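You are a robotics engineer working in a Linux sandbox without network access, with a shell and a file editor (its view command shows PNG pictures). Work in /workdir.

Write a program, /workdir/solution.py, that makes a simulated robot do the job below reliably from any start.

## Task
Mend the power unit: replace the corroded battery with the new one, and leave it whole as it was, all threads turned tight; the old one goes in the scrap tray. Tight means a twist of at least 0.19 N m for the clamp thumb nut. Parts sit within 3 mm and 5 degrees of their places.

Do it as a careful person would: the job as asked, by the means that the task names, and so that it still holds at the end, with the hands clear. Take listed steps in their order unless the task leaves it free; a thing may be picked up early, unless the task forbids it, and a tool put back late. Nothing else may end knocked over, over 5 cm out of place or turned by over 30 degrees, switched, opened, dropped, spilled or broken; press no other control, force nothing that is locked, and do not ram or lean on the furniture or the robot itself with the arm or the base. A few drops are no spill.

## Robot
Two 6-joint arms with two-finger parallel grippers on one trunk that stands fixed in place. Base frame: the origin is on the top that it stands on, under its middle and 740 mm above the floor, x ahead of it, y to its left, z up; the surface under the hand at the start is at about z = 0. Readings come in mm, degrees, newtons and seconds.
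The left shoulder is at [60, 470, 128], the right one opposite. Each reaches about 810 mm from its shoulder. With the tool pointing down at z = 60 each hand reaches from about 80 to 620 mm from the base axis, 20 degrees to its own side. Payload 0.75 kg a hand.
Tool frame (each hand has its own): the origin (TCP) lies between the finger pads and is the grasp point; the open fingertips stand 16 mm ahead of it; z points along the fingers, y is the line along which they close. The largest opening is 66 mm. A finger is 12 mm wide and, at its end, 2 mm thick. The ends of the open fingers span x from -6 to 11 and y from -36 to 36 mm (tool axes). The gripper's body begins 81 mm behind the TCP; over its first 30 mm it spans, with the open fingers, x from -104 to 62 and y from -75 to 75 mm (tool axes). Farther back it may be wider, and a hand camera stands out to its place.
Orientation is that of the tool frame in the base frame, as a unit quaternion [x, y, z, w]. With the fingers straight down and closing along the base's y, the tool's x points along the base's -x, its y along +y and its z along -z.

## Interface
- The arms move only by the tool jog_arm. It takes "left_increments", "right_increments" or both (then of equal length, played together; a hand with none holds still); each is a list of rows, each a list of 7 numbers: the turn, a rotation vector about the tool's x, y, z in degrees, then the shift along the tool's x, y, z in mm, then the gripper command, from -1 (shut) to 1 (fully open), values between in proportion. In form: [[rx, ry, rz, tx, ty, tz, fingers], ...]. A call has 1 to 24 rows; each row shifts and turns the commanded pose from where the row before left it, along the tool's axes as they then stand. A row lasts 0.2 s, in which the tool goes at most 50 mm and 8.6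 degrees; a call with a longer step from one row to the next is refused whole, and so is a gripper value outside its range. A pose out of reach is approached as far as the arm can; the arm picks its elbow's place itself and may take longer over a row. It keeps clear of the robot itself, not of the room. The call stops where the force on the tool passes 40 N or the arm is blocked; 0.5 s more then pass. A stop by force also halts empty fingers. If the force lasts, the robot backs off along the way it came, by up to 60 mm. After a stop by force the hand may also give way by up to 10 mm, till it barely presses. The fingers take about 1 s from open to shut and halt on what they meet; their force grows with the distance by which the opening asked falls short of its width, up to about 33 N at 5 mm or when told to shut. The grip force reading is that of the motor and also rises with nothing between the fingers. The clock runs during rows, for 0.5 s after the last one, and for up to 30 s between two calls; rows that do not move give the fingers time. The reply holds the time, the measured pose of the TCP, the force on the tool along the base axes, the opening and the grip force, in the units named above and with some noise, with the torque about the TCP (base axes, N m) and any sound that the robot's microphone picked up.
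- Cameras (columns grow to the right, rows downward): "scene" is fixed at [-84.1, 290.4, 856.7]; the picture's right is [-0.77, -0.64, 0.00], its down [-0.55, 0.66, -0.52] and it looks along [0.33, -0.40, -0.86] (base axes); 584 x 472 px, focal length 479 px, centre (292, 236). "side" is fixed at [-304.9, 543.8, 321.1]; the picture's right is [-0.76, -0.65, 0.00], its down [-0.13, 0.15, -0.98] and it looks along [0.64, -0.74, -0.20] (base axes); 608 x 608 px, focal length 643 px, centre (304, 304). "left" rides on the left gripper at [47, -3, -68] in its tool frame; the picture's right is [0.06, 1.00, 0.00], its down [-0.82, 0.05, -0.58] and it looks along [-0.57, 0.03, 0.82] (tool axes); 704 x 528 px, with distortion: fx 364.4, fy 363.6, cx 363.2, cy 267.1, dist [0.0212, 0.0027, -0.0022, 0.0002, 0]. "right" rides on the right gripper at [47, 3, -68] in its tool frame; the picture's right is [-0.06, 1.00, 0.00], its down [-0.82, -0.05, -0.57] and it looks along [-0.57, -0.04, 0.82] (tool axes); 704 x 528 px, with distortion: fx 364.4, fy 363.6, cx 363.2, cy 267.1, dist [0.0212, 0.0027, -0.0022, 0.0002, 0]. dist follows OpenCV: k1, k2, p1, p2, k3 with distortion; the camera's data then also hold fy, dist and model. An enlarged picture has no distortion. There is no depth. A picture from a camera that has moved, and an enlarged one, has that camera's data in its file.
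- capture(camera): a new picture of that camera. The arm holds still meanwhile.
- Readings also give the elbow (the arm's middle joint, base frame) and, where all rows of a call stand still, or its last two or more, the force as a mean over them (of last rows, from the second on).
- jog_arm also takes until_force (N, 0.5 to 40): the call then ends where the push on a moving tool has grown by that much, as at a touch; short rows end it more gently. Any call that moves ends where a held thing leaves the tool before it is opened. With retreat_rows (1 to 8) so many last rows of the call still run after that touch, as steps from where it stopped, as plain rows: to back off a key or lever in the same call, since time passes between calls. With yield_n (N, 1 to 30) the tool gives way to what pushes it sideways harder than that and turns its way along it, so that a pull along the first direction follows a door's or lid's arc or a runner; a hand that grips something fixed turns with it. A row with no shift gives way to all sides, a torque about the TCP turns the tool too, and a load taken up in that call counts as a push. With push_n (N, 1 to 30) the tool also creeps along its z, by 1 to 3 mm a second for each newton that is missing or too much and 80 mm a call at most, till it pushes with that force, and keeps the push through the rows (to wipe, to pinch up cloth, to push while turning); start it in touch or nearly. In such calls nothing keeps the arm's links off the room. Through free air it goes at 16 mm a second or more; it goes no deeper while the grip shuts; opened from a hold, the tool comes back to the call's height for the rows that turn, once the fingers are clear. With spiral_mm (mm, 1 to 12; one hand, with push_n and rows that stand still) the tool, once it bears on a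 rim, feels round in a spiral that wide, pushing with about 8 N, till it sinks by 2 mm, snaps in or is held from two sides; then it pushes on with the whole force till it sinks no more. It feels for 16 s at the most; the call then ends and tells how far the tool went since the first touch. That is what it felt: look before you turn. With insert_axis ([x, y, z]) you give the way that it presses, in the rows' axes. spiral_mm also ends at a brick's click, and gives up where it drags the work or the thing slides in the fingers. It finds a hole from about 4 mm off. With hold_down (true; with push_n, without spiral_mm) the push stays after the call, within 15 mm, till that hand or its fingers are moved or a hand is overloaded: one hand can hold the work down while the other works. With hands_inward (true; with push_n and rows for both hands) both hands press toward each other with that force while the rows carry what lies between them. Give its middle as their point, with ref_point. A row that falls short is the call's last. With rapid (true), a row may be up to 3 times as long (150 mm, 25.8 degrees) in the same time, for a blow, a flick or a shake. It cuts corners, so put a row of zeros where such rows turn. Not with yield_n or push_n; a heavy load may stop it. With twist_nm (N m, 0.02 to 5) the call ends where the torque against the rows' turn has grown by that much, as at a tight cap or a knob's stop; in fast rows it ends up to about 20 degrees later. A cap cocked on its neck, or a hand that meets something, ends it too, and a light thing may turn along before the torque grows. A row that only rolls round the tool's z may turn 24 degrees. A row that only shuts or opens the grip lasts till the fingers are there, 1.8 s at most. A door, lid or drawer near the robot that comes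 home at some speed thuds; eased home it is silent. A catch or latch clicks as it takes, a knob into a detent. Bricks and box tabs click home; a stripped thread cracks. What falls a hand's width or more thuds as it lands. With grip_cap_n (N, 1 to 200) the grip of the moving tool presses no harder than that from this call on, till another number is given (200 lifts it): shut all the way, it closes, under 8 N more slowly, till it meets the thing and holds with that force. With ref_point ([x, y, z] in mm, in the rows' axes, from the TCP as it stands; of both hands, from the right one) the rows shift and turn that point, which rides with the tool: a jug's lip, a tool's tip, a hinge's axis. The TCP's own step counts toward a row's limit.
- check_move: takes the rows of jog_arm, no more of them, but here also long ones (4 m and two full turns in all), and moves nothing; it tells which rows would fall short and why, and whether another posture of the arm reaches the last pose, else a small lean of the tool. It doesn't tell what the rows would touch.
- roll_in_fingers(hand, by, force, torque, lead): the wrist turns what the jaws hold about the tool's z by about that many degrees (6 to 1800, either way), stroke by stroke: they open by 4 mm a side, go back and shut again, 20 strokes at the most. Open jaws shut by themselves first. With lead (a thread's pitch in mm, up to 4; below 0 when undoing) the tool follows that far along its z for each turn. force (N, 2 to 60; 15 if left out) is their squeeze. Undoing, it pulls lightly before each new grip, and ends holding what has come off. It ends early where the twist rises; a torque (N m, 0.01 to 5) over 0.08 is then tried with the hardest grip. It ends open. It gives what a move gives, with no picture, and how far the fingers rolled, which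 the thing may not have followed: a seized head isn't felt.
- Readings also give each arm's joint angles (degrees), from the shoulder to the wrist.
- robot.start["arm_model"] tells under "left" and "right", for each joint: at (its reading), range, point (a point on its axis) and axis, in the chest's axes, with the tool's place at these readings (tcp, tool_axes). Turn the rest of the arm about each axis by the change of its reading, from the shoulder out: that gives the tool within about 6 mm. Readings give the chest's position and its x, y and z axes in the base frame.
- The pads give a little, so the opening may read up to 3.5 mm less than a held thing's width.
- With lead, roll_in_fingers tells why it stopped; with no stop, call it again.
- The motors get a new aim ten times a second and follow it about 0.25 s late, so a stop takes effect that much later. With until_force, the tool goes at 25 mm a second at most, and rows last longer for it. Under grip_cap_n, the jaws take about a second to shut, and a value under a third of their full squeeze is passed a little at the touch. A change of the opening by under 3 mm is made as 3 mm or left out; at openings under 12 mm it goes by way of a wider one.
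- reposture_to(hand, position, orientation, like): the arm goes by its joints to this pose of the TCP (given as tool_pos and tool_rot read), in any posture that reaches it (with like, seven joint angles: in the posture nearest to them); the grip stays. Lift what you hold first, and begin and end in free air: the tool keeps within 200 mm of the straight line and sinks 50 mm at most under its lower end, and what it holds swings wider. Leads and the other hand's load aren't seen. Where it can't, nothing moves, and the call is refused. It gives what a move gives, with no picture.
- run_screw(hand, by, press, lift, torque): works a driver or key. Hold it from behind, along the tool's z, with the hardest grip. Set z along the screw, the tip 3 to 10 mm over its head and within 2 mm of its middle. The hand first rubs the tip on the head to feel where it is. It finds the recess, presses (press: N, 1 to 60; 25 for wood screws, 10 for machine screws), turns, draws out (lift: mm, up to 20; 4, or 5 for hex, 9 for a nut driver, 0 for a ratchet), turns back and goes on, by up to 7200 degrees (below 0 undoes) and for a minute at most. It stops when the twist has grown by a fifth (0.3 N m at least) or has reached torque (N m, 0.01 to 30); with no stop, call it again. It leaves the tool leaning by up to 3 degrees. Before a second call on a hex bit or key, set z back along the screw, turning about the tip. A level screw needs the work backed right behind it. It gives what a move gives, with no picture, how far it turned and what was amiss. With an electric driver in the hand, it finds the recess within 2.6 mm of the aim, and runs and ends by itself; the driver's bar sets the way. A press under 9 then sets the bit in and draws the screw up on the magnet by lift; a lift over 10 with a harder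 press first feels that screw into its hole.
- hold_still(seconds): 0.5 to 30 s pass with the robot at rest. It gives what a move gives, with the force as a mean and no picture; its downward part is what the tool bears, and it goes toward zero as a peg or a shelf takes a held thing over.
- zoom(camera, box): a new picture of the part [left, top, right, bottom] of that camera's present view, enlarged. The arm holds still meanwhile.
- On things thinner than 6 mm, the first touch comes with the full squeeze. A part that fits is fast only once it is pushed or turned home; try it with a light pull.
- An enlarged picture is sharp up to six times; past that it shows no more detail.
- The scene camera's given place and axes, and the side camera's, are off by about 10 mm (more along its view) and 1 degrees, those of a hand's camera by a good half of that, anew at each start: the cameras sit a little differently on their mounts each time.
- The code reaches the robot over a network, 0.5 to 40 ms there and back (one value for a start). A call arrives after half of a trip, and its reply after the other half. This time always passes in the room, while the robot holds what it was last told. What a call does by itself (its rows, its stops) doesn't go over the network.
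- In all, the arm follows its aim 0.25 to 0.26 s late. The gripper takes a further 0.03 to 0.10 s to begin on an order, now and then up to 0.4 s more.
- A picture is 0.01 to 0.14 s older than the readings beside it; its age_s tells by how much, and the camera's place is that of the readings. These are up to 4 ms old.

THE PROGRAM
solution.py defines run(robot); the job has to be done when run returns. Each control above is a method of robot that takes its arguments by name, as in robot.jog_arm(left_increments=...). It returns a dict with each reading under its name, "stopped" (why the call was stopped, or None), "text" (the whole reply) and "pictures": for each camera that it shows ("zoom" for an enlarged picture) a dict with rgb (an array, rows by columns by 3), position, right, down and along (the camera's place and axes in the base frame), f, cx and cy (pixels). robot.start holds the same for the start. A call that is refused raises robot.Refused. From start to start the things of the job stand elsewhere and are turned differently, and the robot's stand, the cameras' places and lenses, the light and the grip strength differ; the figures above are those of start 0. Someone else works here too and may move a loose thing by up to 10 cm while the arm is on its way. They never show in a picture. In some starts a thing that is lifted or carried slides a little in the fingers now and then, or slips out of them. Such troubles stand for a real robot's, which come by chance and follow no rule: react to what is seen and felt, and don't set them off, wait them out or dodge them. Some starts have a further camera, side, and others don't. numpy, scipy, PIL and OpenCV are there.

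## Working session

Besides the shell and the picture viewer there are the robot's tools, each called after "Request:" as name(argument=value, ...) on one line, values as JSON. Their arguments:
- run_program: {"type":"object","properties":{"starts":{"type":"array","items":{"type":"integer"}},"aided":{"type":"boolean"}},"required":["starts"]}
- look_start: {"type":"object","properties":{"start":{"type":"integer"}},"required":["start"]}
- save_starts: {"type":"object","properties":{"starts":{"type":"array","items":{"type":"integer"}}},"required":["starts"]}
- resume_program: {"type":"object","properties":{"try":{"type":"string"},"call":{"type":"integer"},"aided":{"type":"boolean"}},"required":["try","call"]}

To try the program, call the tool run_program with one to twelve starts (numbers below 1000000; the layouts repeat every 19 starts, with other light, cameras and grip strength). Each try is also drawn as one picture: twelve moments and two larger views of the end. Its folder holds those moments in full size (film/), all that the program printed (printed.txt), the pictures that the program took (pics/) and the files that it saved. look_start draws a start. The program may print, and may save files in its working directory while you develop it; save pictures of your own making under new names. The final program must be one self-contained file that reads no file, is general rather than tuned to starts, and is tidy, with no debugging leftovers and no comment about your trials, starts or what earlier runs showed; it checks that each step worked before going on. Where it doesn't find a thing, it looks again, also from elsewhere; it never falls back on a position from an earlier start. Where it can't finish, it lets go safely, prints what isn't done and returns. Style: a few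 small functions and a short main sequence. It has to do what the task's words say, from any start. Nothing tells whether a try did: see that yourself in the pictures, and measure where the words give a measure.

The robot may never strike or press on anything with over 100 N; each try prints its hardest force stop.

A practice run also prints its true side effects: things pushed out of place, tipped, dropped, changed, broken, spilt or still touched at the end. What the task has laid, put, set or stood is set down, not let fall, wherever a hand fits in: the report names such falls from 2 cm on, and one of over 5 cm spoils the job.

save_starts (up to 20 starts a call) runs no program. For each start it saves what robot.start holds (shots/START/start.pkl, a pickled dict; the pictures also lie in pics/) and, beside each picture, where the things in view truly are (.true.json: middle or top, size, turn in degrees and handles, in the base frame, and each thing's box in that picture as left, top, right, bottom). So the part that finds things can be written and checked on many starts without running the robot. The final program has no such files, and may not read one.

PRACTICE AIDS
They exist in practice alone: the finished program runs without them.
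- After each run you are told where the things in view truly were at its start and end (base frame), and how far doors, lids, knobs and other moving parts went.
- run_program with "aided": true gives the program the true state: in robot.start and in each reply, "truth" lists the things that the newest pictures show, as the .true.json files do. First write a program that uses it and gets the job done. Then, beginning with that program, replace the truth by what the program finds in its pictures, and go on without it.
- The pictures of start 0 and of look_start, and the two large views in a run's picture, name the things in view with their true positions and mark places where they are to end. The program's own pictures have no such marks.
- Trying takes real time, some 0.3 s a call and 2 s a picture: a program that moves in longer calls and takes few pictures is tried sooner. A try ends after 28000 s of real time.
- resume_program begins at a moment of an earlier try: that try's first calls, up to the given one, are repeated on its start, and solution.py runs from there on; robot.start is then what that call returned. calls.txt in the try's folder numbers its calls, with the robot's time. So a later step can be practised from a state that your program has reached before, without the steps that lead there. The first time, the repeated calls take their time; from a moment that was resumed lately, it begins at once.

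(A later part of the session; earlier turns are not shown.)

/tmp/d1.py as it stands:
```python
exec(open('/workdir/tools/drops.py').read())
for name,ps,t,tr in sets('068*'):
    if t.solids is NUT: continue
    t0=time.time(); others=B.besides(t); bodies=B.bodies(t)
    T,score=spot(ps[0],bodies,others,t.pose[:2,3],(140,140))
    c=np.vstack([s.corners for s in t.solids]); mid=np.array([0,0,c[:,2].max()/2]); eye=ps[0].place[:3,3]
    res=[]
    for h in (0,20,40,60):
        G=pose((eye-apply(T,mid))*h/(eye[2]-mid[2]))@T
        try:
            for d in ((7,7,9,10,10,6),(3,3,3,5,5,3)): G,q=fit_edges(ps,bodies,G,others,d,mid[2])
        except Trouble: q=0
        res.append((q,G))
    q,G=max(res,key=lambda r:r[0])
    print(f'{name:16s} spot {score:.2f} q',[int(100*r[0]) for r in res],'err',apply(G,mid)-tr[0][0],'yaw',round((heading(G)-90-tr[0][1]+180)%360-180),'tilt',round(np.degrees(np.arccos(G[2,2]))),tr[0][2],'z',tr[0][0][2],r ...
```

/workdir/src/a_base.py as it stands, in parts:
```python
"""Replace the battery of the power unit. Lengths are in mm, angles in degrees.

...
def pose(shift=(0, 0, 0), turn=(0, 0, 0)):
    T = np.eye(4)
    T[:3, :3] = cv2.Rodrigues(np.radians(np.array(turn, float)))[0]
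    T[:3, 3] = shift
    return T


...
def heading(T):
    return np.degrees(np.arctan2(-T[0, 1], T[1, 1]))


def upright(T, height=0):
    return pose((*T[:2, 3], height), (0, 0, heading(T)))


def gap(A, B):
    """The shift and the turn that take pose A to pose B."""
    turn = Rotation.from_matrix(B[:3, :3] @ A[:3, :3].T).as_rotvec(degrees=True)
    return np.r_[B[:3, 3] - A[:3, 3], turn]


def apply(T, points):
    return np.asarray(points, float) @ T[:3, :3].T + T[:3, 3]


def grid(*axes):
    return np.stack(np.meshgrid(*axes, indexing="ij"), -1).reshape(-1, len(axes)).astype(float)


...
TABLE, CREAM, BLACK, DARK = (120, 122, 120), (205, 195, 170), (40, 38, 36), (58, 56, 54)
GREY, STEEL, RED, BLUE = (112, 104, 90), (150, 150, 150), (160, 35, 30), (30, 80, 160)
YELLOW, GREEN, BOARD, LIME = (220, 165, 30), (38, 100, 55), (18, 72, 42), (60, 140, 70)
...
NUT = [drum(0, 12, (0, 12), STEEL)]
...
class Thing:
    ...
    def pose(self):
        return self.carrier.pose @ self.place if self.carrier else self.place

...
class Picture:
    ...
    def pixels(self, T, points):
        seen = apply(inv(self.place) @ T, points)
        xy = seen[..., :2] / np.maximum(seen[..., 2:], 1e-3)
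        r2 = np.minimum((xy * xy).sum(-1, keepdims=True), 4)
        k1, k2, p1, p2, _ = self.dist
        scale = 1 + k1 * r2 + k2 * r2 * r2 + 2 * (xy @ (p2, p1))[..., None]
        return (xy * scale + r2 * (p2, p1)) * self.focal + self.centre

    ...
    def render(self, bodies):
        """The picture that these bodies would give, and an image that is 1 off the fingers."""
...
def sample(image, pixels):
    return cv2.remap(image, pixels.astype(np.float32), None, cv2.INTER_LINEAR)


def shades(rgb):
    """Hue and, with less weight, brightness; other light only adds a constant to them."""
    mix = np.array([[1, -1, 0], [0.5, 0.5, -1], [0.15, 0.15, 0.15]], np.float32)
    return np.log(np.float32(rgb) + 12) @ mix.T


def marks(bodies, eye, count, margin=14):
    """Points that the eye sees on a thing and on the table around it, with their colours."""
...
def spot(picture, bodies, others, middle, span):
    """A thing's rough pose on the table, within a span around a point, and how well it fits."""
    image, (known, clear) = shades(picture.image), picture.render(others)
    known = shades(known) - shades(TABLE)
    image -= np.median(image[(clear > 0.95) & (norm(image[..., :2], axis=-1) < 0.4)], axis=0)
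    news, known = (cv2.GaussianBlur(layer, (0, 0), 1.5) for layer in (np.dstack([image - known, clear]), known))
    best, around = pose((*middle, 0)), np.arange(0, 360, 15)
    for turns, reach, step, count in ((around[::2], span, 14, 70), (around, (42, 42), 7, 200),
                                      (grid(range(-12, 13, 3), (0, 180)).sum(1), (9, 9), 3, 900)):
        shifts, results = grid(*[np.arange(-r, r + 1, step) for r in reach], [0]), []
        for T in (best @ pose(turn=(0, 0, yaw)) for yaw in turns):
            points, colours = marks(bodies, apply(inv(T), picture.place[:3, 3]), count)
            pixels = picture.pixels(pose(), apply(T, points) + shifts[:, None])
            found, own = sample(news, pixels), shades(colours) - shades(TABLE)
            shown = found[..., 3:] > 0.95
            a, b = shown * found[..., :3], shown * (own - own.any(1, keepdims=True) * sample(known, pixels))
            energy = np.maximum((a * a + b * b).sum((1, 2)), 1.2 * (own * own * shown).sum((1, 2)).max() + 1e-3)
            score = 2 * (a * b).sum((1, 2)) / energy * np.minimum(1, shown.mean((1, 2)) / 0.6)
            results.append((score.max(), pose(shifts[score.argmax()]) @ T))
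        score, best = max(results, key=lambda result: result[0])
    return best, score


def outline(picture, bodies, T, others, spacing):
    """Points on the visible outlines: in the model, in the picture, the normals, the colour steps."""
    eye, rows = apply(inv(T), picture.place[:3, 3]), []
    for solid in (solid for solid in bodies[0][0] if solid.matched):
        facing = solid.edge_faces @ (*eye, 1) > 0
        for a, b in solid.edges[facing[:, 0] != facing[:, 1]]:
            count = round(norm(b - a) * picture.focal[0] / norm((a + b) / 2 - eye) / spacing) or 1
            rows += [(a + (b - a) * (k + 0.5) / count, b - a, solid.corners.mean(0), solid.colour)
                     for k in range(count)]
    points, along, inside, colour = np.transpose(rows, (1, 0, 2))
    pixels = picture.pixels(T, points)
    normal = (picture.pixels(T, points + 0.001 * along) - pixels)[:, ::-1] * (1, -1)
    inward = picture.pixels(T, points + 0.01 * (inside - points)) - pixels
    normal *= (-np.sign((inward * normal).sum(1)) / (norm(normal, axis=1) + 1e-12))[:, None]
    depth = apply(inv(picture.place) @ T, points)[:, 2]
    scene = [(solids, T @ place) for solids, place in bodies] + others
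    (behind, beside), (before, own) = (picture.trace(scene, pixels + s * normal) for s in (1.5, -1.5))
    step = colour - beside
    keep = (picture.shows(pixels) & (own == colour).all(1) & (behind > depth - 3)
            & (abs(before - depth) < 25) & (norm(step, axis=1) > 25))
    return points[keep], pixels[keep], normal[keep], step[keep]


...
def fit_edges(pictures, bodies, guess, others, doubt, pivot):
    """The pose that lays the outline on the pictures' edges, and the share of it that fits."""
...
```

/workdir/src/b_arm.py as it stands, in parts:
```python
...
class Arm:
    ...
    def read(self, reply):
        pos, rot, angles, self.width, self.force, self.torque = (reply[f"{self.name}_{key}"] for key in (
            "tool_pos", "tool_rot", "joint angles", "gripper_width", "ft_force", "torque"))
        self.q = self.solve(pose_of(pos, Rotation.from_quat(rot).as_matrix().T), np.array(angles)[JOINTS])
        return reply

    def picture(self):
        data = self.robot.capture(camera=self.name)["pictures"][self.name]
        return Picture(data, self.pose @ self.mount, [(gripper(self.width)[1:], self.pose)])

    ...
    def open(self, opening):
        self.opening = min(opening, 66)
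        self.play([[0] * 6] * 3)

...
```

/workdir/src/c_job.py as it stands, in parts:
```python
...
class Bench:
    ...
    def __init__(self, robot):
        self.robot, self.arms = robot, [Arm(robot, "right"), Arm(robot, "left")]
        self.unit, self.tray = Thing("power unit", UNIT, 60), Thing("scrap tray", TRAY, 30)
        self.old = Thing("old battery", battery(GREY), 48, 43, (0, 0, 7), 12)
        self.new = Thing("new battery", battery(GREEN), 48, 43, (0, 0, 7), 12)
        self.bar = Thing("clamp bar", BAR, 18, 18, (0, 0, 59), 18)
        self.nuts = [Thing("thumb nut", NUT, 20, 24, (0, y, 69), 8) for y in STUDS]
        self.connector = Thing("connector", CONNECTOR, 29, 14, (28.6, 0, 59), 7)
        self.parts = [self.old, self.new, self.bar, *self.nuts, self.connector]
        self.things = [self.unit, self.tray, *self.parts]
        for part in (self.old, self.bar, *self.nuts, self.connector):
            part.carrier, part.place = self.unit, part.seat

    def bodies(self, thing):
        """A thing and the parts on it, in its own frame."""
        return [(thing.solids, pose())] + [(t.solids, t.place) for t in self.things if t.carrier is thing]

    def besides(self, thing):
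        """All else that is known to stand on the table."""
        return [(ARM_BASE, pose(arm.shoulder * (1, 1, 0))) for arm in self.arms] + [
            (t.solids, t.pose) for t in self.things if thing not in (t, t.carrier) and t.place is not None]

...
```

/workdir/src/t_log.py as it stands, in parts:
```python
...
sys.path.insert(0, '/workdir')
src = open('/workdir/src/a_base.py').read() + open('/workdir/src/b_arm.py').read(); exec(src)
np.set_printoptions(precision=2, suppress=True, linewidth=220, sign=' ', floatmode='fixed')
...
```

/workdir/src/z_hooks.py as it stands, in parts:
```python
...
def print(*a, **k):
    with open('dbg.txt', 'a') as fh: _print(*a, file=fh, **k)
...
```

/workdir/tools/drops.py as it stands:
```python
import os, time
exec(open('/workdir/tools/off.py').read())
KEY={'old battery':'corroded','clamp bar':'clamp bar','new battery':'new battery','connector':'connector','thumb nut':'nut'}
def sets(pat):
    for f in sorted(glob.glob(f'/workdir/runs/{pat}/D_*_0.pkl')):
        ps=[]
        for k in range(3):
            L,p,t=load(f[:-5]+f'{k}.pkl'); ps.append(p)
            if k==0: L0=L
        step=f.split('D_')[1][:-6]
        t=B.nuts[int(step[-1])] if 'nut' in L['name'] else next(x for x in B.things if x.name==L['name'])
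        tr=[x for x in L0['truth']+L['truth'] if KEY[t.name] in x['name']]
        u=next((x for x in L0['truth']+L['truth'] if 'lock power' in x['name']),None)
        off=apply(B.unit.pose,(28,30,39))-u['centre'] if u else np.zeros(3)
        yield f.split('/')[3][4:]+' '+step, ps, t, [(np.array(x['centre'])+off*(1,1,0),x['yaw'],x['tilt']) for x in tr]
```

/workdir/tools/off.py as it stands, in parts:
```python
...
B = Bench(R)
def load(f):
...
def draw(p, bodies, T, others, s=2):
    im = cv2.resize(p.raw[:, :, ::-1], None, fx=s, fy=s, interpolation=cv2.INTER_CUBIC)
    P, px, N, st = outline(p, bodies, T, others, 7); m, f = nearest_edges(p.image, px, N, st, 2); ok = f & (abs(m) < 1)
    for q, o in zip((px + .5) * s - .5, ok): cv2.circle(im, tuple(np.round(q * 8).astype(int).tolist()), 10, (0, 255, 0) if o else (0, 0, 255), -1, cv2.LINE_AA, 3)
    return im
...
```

View /tmp/a.png

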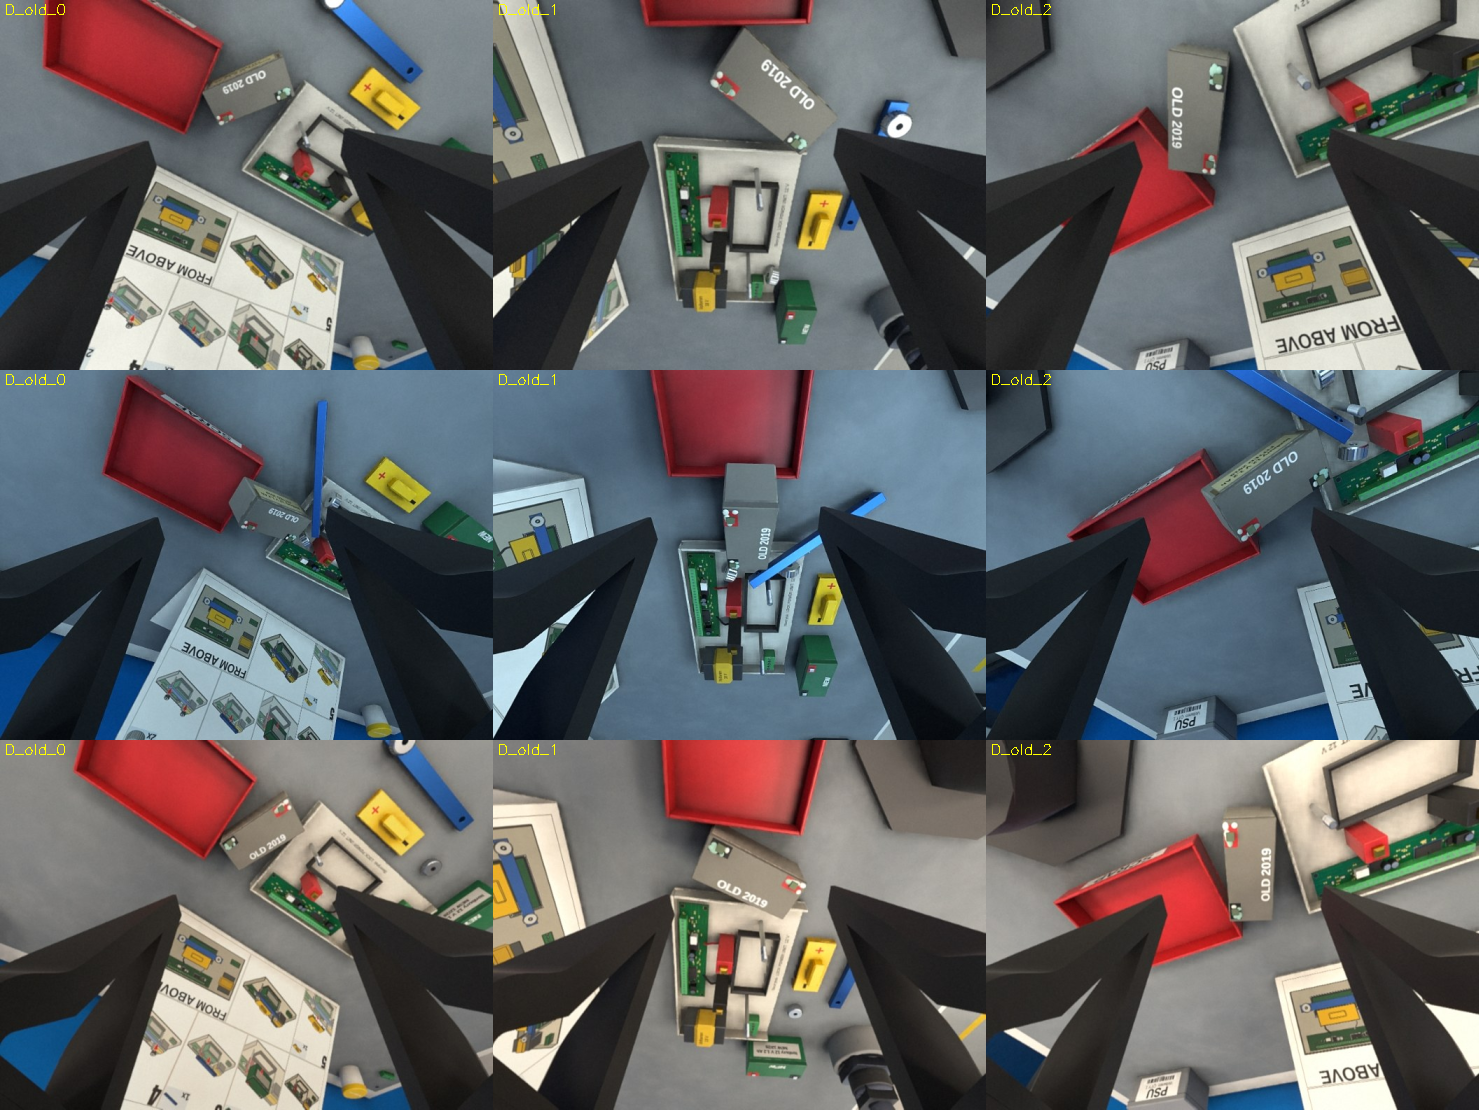

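```bash
cd /workdir && cat > /tmp/d2.py <<'E'
exec(open('/workdir/tools/drops.py').read())
ims=[]
for name,ps,t,tr in sets('068*'):
    if name not in ('start1 fetch','start15 old','start10 old','start7 old','start11 bar'): continue
    others=B.besides(t); bodies=B.bodies(t)
    c=np.vstack([s.corners for s in t.solids]); mid=np.array([0,0,c[:,2].max()/2])
    G=pose(tr[0][0],(0,0,tr[0][1]+90))@pose(-mid)
    for d in ((3,3,3,5,5,3),)*2: G,q=fit_edges(ps,bodies,G,others,d,mid[2])
    print(name,q,apply(G,mid)-tr[0][0],tr)
    row=[]
    for p in ps:
        im=draw(p,bodies,G,others,2); u=(p.pixels(G,mid)*2).astype(int); u=np.clip(u,(240,150),(1408-240,1056-150))
        row.append(im[u[1]-150:u[1]+150,u[0]-240:u[0]+240])
    ims.append(np.hstack(row))
cv2.imwrite('/tmp/a.png',np.vstack(ims))
E
python3 /tmp/d2.py
```

```text
start1 fetch 0.34183673469387754 [-0.6  2.9  0.2] [(array([143.3,  38. ,  28. ]), 14.0, 0), (array([143.3,  38. ,  28. ]), 14.0, 0)]
start10 old 0.24874371859296482 [-4.7  6.9  2.5] [(array([ 262.7, -339.1,   28. ]), -35.0, 0), (array([ 262.7, -339.1,   28. ]), -35.0, 0)]
start11 bar 0.7429577464788732 [ 2.2 -2.7  1.4] [(array([  90.6, -246.4,    5. ]), -90.0, 0), (array([  90.6, -246.4,    5. ]), -90.0, 0)]
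start15 old 0.48757763975155277 [ 0.  -0.  -0.8] [(array([ 272.5, -135.8,   40. ]), -90.0, 7), (array([ 272.5, -135.8,   40. ]), -90.0, 7)]
start7 old 0.30303030303030304 [-5.7  2.9 -3.1] [(array([ 245.8, -319.4,   28. ]), 159.0, 0), (array([ 245.8, -319.4,   28. ]), 159.0, 0)]
```

View /tmp/a.png

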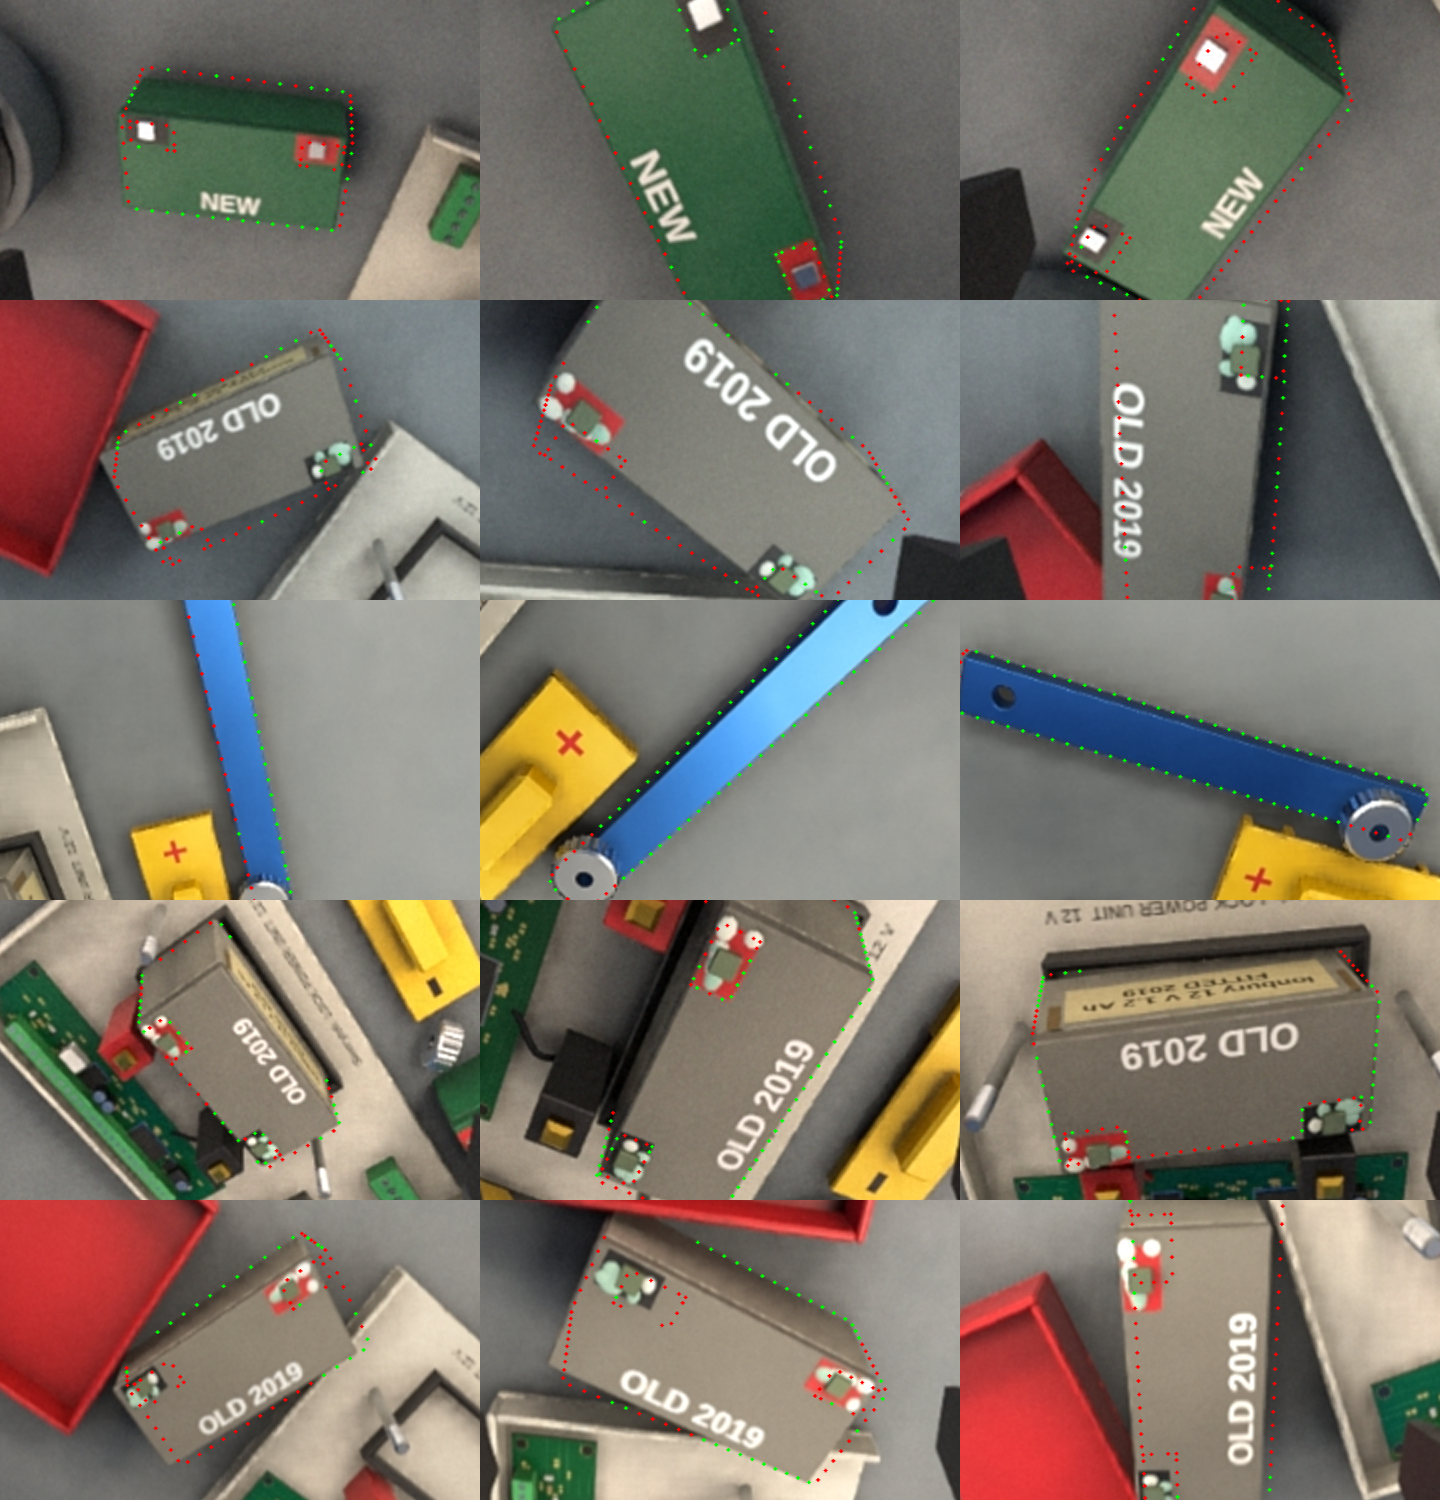

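```bash
cd /workdir && cat > /tmp/d3.py <<'E'
exec(open('/workdir/tools/drops.py').read())
# measure colours of old battery top/sides relative to table
for name,ps,t,tr in sets('068*'):
    if 'old' not in name: continue
    mid=np.array([0,0,27.5]); G=pose(tr[0][0],(0,0,tr[0][1]+90))@pose(-mid)
    for p in ps:
        image,(known,clear)=shades(p.image),p.render(B.besides(t))
        m=np.median(image[(clear > 0.95) & (norm(image[..., :2], axis=-1) < 0.4)], axis=0)
        px=p.pixels(G,grid(range(0,8,2),range(-20,20,4),[52]))[None]
        tb=(known==TABLE).all(-1)&(clear>.95)
        np.set_printoptions(precision=3)
        print(name,'top',np.median(sample(image,px)[0],0)-m,'table',np.median(image[tb],0)-m, 'model',shades(GREY)-shades(TABLE), np.median(sample(p.image,px)[0],0),np.median(p.image[tb],0))
E
python3 /tmp/d3.py
```

```text
start10 old top [ 0.056  0.106 -0.064] table [-0.002 -0.004 -0.002] model [ 0.082  0.154 -0.07 ] [110.62  111.388 103.685] [121.843 129.42  131.186]
start10 old top [0.061 0.117 0.02 ] table [-0.004 -0.005  0.007] model [ 0.082  0.154 -0.07 ] [129.78  129.828 121.884] [115.727 125.059 127.503]
start10 old top [ 0.047  0.094 -0.024] table [-0.013 -0.022 -0.002] model [ 0.082  0.154 -0.07 ] [115.362 116.185 108.192] [113.358 122.003 123.577]
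start11 old top [ 0.058  0.107 -0.048] table [-0.002 -0.009 -0.004] model [ 0.082  0.154 -0.07 ] [145.406 136.525 118.697] [150.219 151.132 145.889]
start11 old top [ 0.058  0.107 -0.025] table [-0.006 -0.01   0.006] model [ 0.082  0.154 -0.07 ] [125.137 117.697 102.563] [125.39  126.796 120.018]
start11 old top [ 0.045  0.1   -0.034] table [-0.015 -0.013  0.022] model [ 0.082  0.154 -0.07 ] [127.381 119.869 104.738] [135.438 136.787 130.113]
start15 old top [ 0.061  0.117 -0.027] table [-0.003 -0.004 -0.004] model [ 0.082  0.154 -0.07 ] [137.181 126.162 110.605] [133.909 132.616 130.037]
start15 old top [0.06  0.117 0.002] table [-0.005 -0.007  0.002] model [ 0.082  0.154 -0.07 ] [134.314 123.708 107.9  ] [123.079 122.477 119.367]
start15 old top [ 0.021  0.031 -0.074] table [-0.029 -0.075  0.004] model [ 0.082  0.154 -0.07 ] [106.812  98.442  86.357] [121.538 119.22  114.108]
start3 old top [ 0.056  0.11  -0.106] table [-0.001 -0.001 -0.003] model [ 0.082  0.154 -0.07 ] [76.426 91.657 96.777] [ 93.474 117.696 135.125]
start3 old top [0.067 0.128 0.003] table [-0.003 -0.004  0.001] model [ 0.082  0.154 -0.07 ] [100.954 119.123 124.494] [ 91.566 117.344 136.475]
start3 old top [ 0.054  0.108 -0.055] table [-0.007 -0.012  0.002] model [ 0.082  0.154 -0.07 ] [78.31  93.407 98.888] [ 83.346 106.546 125.823]
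start7 old top [ 0.059  0.122 -0.022] table [-0.002 -0.004 -0.003] model [ 0.082  0.154 -0.07 ] [138.698 127.4   110.372] [134.198 132.177 126.584]
start7 old top [0.055 0.118 0.054] table [-0.006 -0.007  0.007] model [ 0.082  0.154 -0.07 ] [162.214 150.15  130.377] [134.584 132.78  127.251]
start7 old top [ 0.052  0.104 -0.012] table [-0.017 -0.02   0.008] model [ 0.082  0.154 -0.07 ] [150.707 137.908 119.522] [146.963 143.932 137.916]
```

```bash
cd /workdir && sed -i 's/GREY, STEEL, RED, BLUE = (112, 104, 90)/GREY, STEEL, RED, BLUE = (130, 122, 107)/; s/(norm(step, axis=1) > 25))/step.any(1))/' src/a_base.py && python3 - <<'E'
import re
s=open('/workdir/src/a_base.py').read()
s=s.replace("""    news, known = (cv2.GaussianBlur""","""    known *= (norm(image - known, axis=-1) < norm(image, axis=-1))[..., None]
    news, known = (cv2.GaussianBlur""")
open('/workdir/src/a_base.py','w').write(s)
E
python3 /tmp/d2.py; python3 /tmp/d1.py
```

```text
start1 fetch 0.34183673469387754 [-0.6  2.9  0.2] [(array([143.3,  38. ,  28. ]), 14.0, 0), (array([143.3,  38. ,  28. ]), 14.0, 0)]
start10 old 0.4258064516129032 [-4.   2.6 -1.3] [(array([ 262.7, -339.1,   28. ]), -35.0, 0), (array([ 262.7, -339.1,   28. ]), -35.0, 0)]
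start11 bar 0.7429577464788732 [ 2.2 -2.7  1.4] [(array([  90.6, -246.4,    5. ]), -90.0, 0), (array([  90.6, -246.4,    5. ]), -90.0, 0)]
start15 old 0.49382716049382713 [ 0.1  0.1 -0.7] [(array([ 272.5, -135.8,   40. ]), -90.0, 7), (array([ 272.5, -135.8,   40. ]), -90.0, 7)]
start7 old 0.40443213296398894 [-2.6  0.4 -1.6] [(array([ 245.8, -319.4,   28. ]), 159.0, 0), (array([ 245.8, -319.4,   28. ]), 159.0, 0)]
start0 BAR       spot 0.87 q [21, 68, 66, 66] err [ 1.4 -0.6 -0.2] yaw -178 tilt 6 0 z 64.0 2
start1 bar       spot 0.81 q [81, 81, 71, 72] err [-3.1  3.7 -2.5] yaw 177 tilt 1 0 z 5.0 2
start1 conn      spot 0.88 q [70, 79, 51, 54] err [-2.3  7.  10.8] yaw 0 tilt 8 0 z 13.0 2
start1 fetch     spot 0.68 q [40, 33, 31, 20] err [-0.5  1.   1.7] yaw -2 tilt 3 0 z 28.0 3
start10 old      spot 0.50 q [11, 8, 7, 13] err [-29.6 -97.   50.2] yaw 104 tilt 7 0 z 28.0 2
start11 bar      spot 0.89 q [69, 70, 67, 24] err [  2.7 -25.9   1.5] yaw 1 tilt 3 0 z 5.0 2
start11 old      spot 0.46 q [23, 19, 13, 21] err [-69.2 179.7   4.6] yaw -95 tilt 17 0 z 32.0 2
start15 old      spot 0.57 q [14, 13, 12, 7] err [-107.8  -60.6  -17.9] yaw -16 tilt 19 7 z 40.0 2
start2 BAR       spot 0.88 q [80, 79, 80, 21] err [ 1.  -1.  -0.2] yaw 0 tilt 0 180 z 5.0 2
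start2 CONN      spot 0.82 q [16, 42, 59, 65] err [0.5 0.2 0.2] yaw 0 tilt 0 0 z 72.0 2
start3 bar       spot 0.93 q [27, 51, 85, 84] err [ 0.1 -0.6  0.4] yaw 0 tilt 5 0 z 64.0 2
start3 old       spot 0.44 q [12, 4, 13, 13] err [ -32.3 -140.4   31.4] yaw 0 tilt 8 23 z 44.0 3
start4 bar       spot 0.77 q [91, 62, 63, 22] err [-0.  -2.6 -1.4] yaw 0 tilt 5 0 z 5.0 3
start6 NEW       spot 0.81 q [61, 61, 61, 29] err [-0.5  0.2 -1.2] yaw 0 tilt 19 20 z 46.0 3
start7 old       spot 0.57 q [17, 14, 22, 14] err [-97.  111.   21.7] yaw 110 tilt 12 0 z 28.0 2
```

```bash
cd /workdir && cat tools/bench.py | head -60; ls shots | head -50; ls runs/067_start57 | head -30
```

```text
import sys, os, time
exec(open('/workdir/tools/off.py').read())
if len(sys.argv) > 1: exec(open(sys.argv[1]).read())
rng = np.random.default_rng(1); stats = {}
fs = sorted(glob.glob('/workdir/runs/060_start*/L*.pkl'))
t0 = time.time()
for f in fs[::int(os.environ.get('EV', 2))]:
    L, p, t = load(f)
    d = np.array(L['doubt'], float)
    if 'nut' in L['name'] or d[0] > 5 or ('start12' in f and 28 < int(f[-7:-4]) < 88 and 'bar' in L['name']): continue
    try: ref, q0 = fit_edges(p, B.bodies(t), L['T'], B.besides(t), (1, 1, 1, .5, .5, .5), t.grip)
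    except Trouble: continue
    for k in range(2):
        e = rng.normal(0, .6, 6); e[1] = 2.6 * (-1) ** k
        try: T, q = fit_edges(p, B.bodies(t), nudged(ref, e * d, t.grip), B.besides(t), d, t.grip)
        except Trouble: T, q = pose(), 0
        err = norm(gap(ref, T)[:2])
        stats.setdefault((L['name'][:5], 'hand' if L['carrier'] else 'near' if d[0] == 5 else 'just'), []).append((err, q))
for k, v in sorted(stats.items()):
    v = np.array(v); print(k, len(v), 'med %.2f' % np.median(v[:, 0]), '>1.5:', (v[:, 0] > 1.5).sum(), '>4:', (v[:, 0] > 4).sum(), 'bad q', np.sort(v[v[:, 0] > 4, 1] * 100).astype(int), 'good', np.sort(v[v[:, 0] < 2.5, 1] * 100)[:4].astype(int))
print(time.time() - t0)
0
1
10
11
12
13
14
15
16
17
18
2
3
4
5
6
7
8
9
L001.jpg
L001.pkl
L002.jpg
L002.pkl
L003.jpg
L003.pkl
L004.jpg
L004.pkl
L005.jpg
L005.pkl
L006.jpg
L006.pkl
L007.jpg
L007.pkl
L008.jpg
L008.pkl
L009.jpg
L009.pkl
L010.jpg
L010.pkl
L011.jpg
L011.pkl
L012.jpg
L012.pkl
L013.jpg
L013.pkl
L014.jpg
L014.pkl
L015.jpg
L015.pkl
```

```bash
cd /workdir && cat > /tmp/sp2.py <<'E'
def spot(picture, bodies, others, middle, span):
    """A thing's rough pose on the table, within a span around a point, and how well it fits."""
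    image, (known, clear) = shades(picture.image), picture.render(others)
    image -= np.median(image[(clear > 0.95) & (norm(image[..., :2], axis=-1) < 0.4)], axis=0)
    image, known = (cv2.GaussianBlur(layer, (0, 0), 1.5) for layer in (image, shades(known) - shades(TABLE)))
    known *= (norm(image - known, axis=-1) < norm(image, axis=-1))[..., None]
    news = np.dstack([image - known, clear])
    best, around = pose((*middle, 0)), np.arange(0, 360, 15)
    for turns, reach, step, count in ((around[::2], span, 14, 70), (around, (42, 42), 7, 200),
                                      (grid(range(-12, 13, 3), (0, 180)).sum(1), (9, 9), 3, 900)):
        shifts, results = grid(*[np.arange(-r, r + 1, step) for r in reach], [0]), []
        for T in (best @ pose(turn=(0, 0, yaw)) for yaw in turns):
            points, colours = marks(bodies, apply(inv(T), picture.place[:3, 3]), count)
            pixels = picture.pixels(pose(), apply(T, points) + shifts[:, None])
            on = (colours != TABLE).any(1)
            colours[~on] = bodies[0][0][0].colour
            found = sample(news, pixels)
            a, b = found[..., :3], shades(colours) - shades(TABLE) - sample(known, pixels)
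            shown = found[..., 3] > 0.95
            alike = (2 * (a * b).sum(-1) / ((a * a + b * b).sum(-1) + EPS)).clip(0) * shown
            score = alike[:, on].sum(1) / np.maximum(shown[:, on].sum(1), FR * on.sum()) - W * alike[:, ~on].mean(1)
            results.append((score.max(), pose(shifts[score.argmax()]) @ T))
        score, best = max(results, key=lambda result: result[0])
    return best, score
EPS=float(os.environ.get('EPS',1e-3)); W=float(os.environ.get('W',.5)); FR=float(os.environ.get('FR',.8))
E
cat > tools/spotb.py <<'E'
exec(open('/workdir/tools/drops.py').read())
import json
if len(sys.argv)>1: exec(open(sys.argv[1]).read())
def rep(tag,rows):
    r=np.array(rows); ok=(r[:,0]<(25 if 'fix' in tag else 12))&(r[:,1]<10)
    print(f'{tag:22s} n{len(r)} ok{ok.sum()} score ok min {r[ok,2].min() if ok.any() else 0:.2f} med {np.median(r[ok,2]) if ok.any() else 0:.2f} maxerr {r[ok,:2].max(0) if ok.any() else 0} bad',[(int(a),int(b),round(c,2)) for a,b,c in r[~ok]][:8])
st={}
for f in sorted(glob.glob('runs/06[47]_start*/L0[0-2]*.pkl')):
    L=pickle.load(open(f,'rb'))
    if L['place'][2,3]<335 or L['name'] not in ('power unit','scrap tray','new battery'): continue
    L,p,t=load(f)
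    if t is B.unit and not f.endswith('L001.pkl'): continue
    ref=L['guess']; ax=p.place[:3,2]; middle=ref[:2,3]+(23,-31)
    T,s=spot(p,B.bodies(t),B.besides(t),middle,(140,140))
    e=gap(upright(L['T']),T); y=abs(e[5]); y=min(y,180-y) if t is B.tray else y
    st.setdefault(t.name,[]).append((norm(e[:2]),y,s))
    T,s=spot(p,B.bodies(t),B.besides(t),ref[:2,3]+(0,260 if t is not B.new else -260),(100,100))
    st.setdefault(t.name+' absent',[]).append((0,0,-s))
for k,v in st.items(): rep(k,v)
for name,ps,t,tr in sets('068*'):
    if t.solids is NUT: continue
    T,s=spot(ps[0],B.bodies(t),B.besides(t),t.pose[:2,3],(140,140))
    c=np.vstack([x.corners for x in t.solids]); mid=np.array([0,0,c[:,2].max()/2]); eye=ps[0].place[:3,3]
    P=eye+(tr[0][0]-eye)*(eye[2]-mid[2])/(eye[2]-tr[0][0][2])
    print(f'  {name:16s} {s:.2f}',(apply(T,mid)-P)[:2],round((heading(T)-90-tr[0][1]+180)%360-180))
E
(python3 tools/spotb.py > /tmp/o1.txt 2>&1 &) ; OMP_NUM_THREADS=1 python3 tools/spotb.py /tmp/sp2.py; sleep 5; cat /tmp/o1.txt
```

```text
power unit             n22 ok22 score ok min 0.62 med 0.68 maxerr [4.9 2. ] bad []
power unit absent      n22 ok22 score ok min -0.24 med -0.19 maxerr [0. 0.] bad []
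scrap tray             n22 ok22 score ok min 0.90 med 0.92 maxerr [3.5 1.5] bad []
scrap tray absent      n22 ok22 score ok min -0.39 med -0.34 maxerr [0. 0.] bad []
new battery            n23 ok23 score ok min 0.53 med 0.68 maxerr [3.4 5.2] bad []
new battery absent     n23 ok23 score ok min -0.44 med -0.21 maxerr [0. 0.] bad []
  start0 BAR       0.82 [  0.4 -12.5] 3
  start1 bar       0.74 [-4.2  3.4] 179
  start1 conn      0.83 [-2.4  6.5] 0
  start1 fetch     0.60 [-1.2  0.8] -2
  start10 old      0.68 [-5.6  2.9] -1
  start11 bar      0.89 [  4.  -29.9] 3
  start11 old      0.56 [ 2.8 14.6] -1
  start15 old      0.57 [-1.5  2.7] 0
  start2 BAR       0.84 [ 0.8 -0.2] -179
  start2 CONN      0.74 [ -0.6 -11.7] 179
  start3 bar       0.87 [  1.6 -12.6] 0
  start3 old       0.58 [-4.1 -5. ] 6
  start4 bar       0.88 [-1.  -3.1] -179
  start6 NEW       0.71 [ 6.6 -0.3] 1
  start7 old       0.65 [-3.9  2.5] 0
power unit             n22 ok22 score ok min 0.84 med 0.88 maxerr [7.6 2.9] bad []
power unit absent      n22 ok22 score ok min -0.42 med -0.37 maxerr [0. 0.] bad []
scrap tray             n22 ok22 score ok min 0.93 med 0.95 maxerr [3.5 1.6] bad []
scrap tray absent      n22 ok22 score ok min -0.68 med -0.56 maxerr [0. 0.] bad []
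new battery            n23 ok23 score ok min 0.59 med 0.74 maxerr [3.4 5.6] bad []
new battery absent     n23 ok23 score ok min -0.37 med -0.25 maxerr [0. 0.] bad []
  start0 BAR       0.87 [  0.4 -12.5] -177
  start1 bar       0.81 [-4.2  3.4] 179
  start1 conn      0.88 [-2.4  6.5] 0
  start1 fetch     0.68 [-1.2  0.8] -2
  start10 old      0.50 [-22.6 -92.1] 110
  start11 bar      0.89 [  4.  -29.9] 3
  start11 old      0.46 [-87.2 181.6] -97
  start15 old      0.57 [-114.5  -80.3] -21
  start2 BAR       0.88 [ 0.8 -0.2] 1
  start2 CONN      0.82 [2.4 7.3] 5
  start3 bar       0.93 [  1.6 -13.6] 0
  start3 old       0.44 [ -63.1 -162. ] 0
  start4 bar       0.77 [ -4.  -36.1] 1
  start6 NEW       0.81 [ 6.6 -0.3] -2
  start7 old       0.57 [-106.9  130.5] 102
```

```bash
cd /workdir && grep -h -E "DROP|LIES" runs/068*/dbg.txt | cut -c1-170 | grep -i -A1 "DROP thumb" | grep -v "^--"; ls runs/068*/D_[nN][uU][tT]*_1.jpg
```

```text
   DROP thumb nut [-2.1 67.7 83.8  0.8 -0.1  0.5]
   LIES NUT1 [213 -12  81]y-126t0 [ 145 -244    6]y-102t0 | unit [ 254 -340   32]y90t0 [241 -50  39]y-90t0
   DROP thumb nut [ -36.1 -106.7   97.9    0.3   -0.9   46.8]
   LIES nut0 [263 -12  75]y-90t0 [ 297 -249   12]y176t90 | unit [263 -80  35]y-90t0 [291 -50  39]y-90t0
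   DROP thumb nut [   2.3   64.8   92.5   -0.    -0.6 -130.1]
   LIES nut1 [262 -16  82]y39t20 [ 297 -249   12]y176t90 | unit [263 -80  35]y-90t0 [291 -50  39]y-90t0
   DROP thumb nut [  -1.9  -67.7   96.9    1.     0.9 -145.3]
   LIES nut0 [ 263 -112   75]y-90t0 [ 263 -248   81]y38t0 | unit [ 263 -180   35]y-90t0 [ 291 -150   39]y-90t0
   DROP thumb nut [-62.5  85.2  96.2  -0.4  -0.   37.3]
   LIES nut1 [226 -80  19]y-108t90 [ 263 -248   81]y38t0 | unit [ 263 -180   35]y-90t0 [ 291 -150   39]y-90t0
   DROP thumb nut [-84.2 -70.3  94.   -0.5   0.2  12.6]
   LIES nut0 [ 213 -112   75]y-90t0 [  -9 -121   12]y105t90 | unit [ 213 -180   35]y-90t0 [ 241 -150   39]y-90t0
   DROP thumb nut [  -0.9   69.3   94.6   -0.3    0.9 -133.5]
   LIES nut1 [ 214 -106   82]y3t42 [  -9 -121   12]y105t90 | unit [ 213 -180   35]y-90t0 [ 241 -150   39]y-90t0
   DROP thumb nut [ -29.9 -107.7   99.7    0.3   -0.3   53.8]
   LIES nut0 [263 -62  75]y-90t0 [ 230 -264    6]y-4t180 | unit [ 263 -130   35]y-90t0 [ 291 -100   39]y-90t0
   DROP thumb nut [ -74.3   64.8   94.7    0.4    0.1 -162.1]
   LIES nut1 [186 -66  12]y40t90 [ 230 -264    6]y-4t180 | unit [ 263 -130   35]y-90t0 [ 291 -100   39]y-90t0
   DROP thumb nut [-51.4  20.2 100.7  -0.5   0.3  33. ]
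   LIES NUT1 [124 -53   6]y-133t180 [ 142 -257    6]y-121t0 | unit [ 251 -337   32]y-89t0 [241 -50  39]y-90t0
   DROP thumb nut [-25.9 -99.3  98.    0.2  -0.3  59.5]
   LIES nut0 [263 -62  75]y-85t0 [ 236 -229   30]y-23t0 | unit [ 263 -130   35]y-90t0 [ 291 -100   39]y-90t0
   DROP thumb nut [  -0.5   69.2   89.5    0.1    0.2 -133.8]
   LIES nut1 [263 -62  81]y22t0 [ 236 -229   30]y-23t0 | unit [ 263 -130   35]y-90t0 [ 291 -100   39]y-90t0
runs/068_start0/D_NUT1_1.jpg
runs/068_start1/D_nut0_1.jpg
runs/068_start1/D_nut1_1.jpg
runs/068_start10/D_nut0_1.jpg
runs/068_start10/D_nut1_1.jpg
runs/068_start11/D_nut0_1.jpg
runs/068_start11/D_nut1_1.jpg
runs/068_start15/D_nut0_1.jpg
runs/068_start15/D_nut1_1.jpg
runs/068_start2/D_NUT1_1.jpg
runs/068_start3/D_nut0_1.jpg
runs/068_start3/D_nut1_1.jpg
runs/068_start7/D_nut0_1.jpg
```

```bash
cd /workdir && cat > /tmp/d4.py <<'E'
exec(open('/workdir/tools/drops.py').read())
ims=[]
for name,ps,t,tr in sets('068*'):
    if t.solids is not NUT: continue
    c=min(tr,key=lambda x:norm(x[0][:2]-t.pose[:2,3])+ (1000 if abs(x[0][2]-75)<1 and x[2]==0 else 0))
    row=[]
    for p in ps:
        u=p.pixels(pose(),c[0]).round().astype(int); im=cv2.copyMakeBorder(p.raw[:,:,::-1],400,400,400,400,0)
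        u=np.clip(u,-300,900)+400
        row.append(cv2.resize(im[u[1]-40:u[1]+40,u[0]-40:u[0]+40],None,fx=3,fy=3,interpolation=cv2.INTER_CUBIC))
    r=np.hstack(row); cv2.putText(r,name+f' z{c[0][2]:.0f} t{c[2]}',(2,14),0,.55,(0,255,255),1); ims.append(r)
if len(ims)%2: ims.append(0*ims[0])
cv2.imwrite('/tmp/a.png',np.vstack([np.hstack(ims[i:i+2]) for i in range(0,len(ims),2)]))
E
python3 /tmp/d4.py
```

```text
(no output)
```

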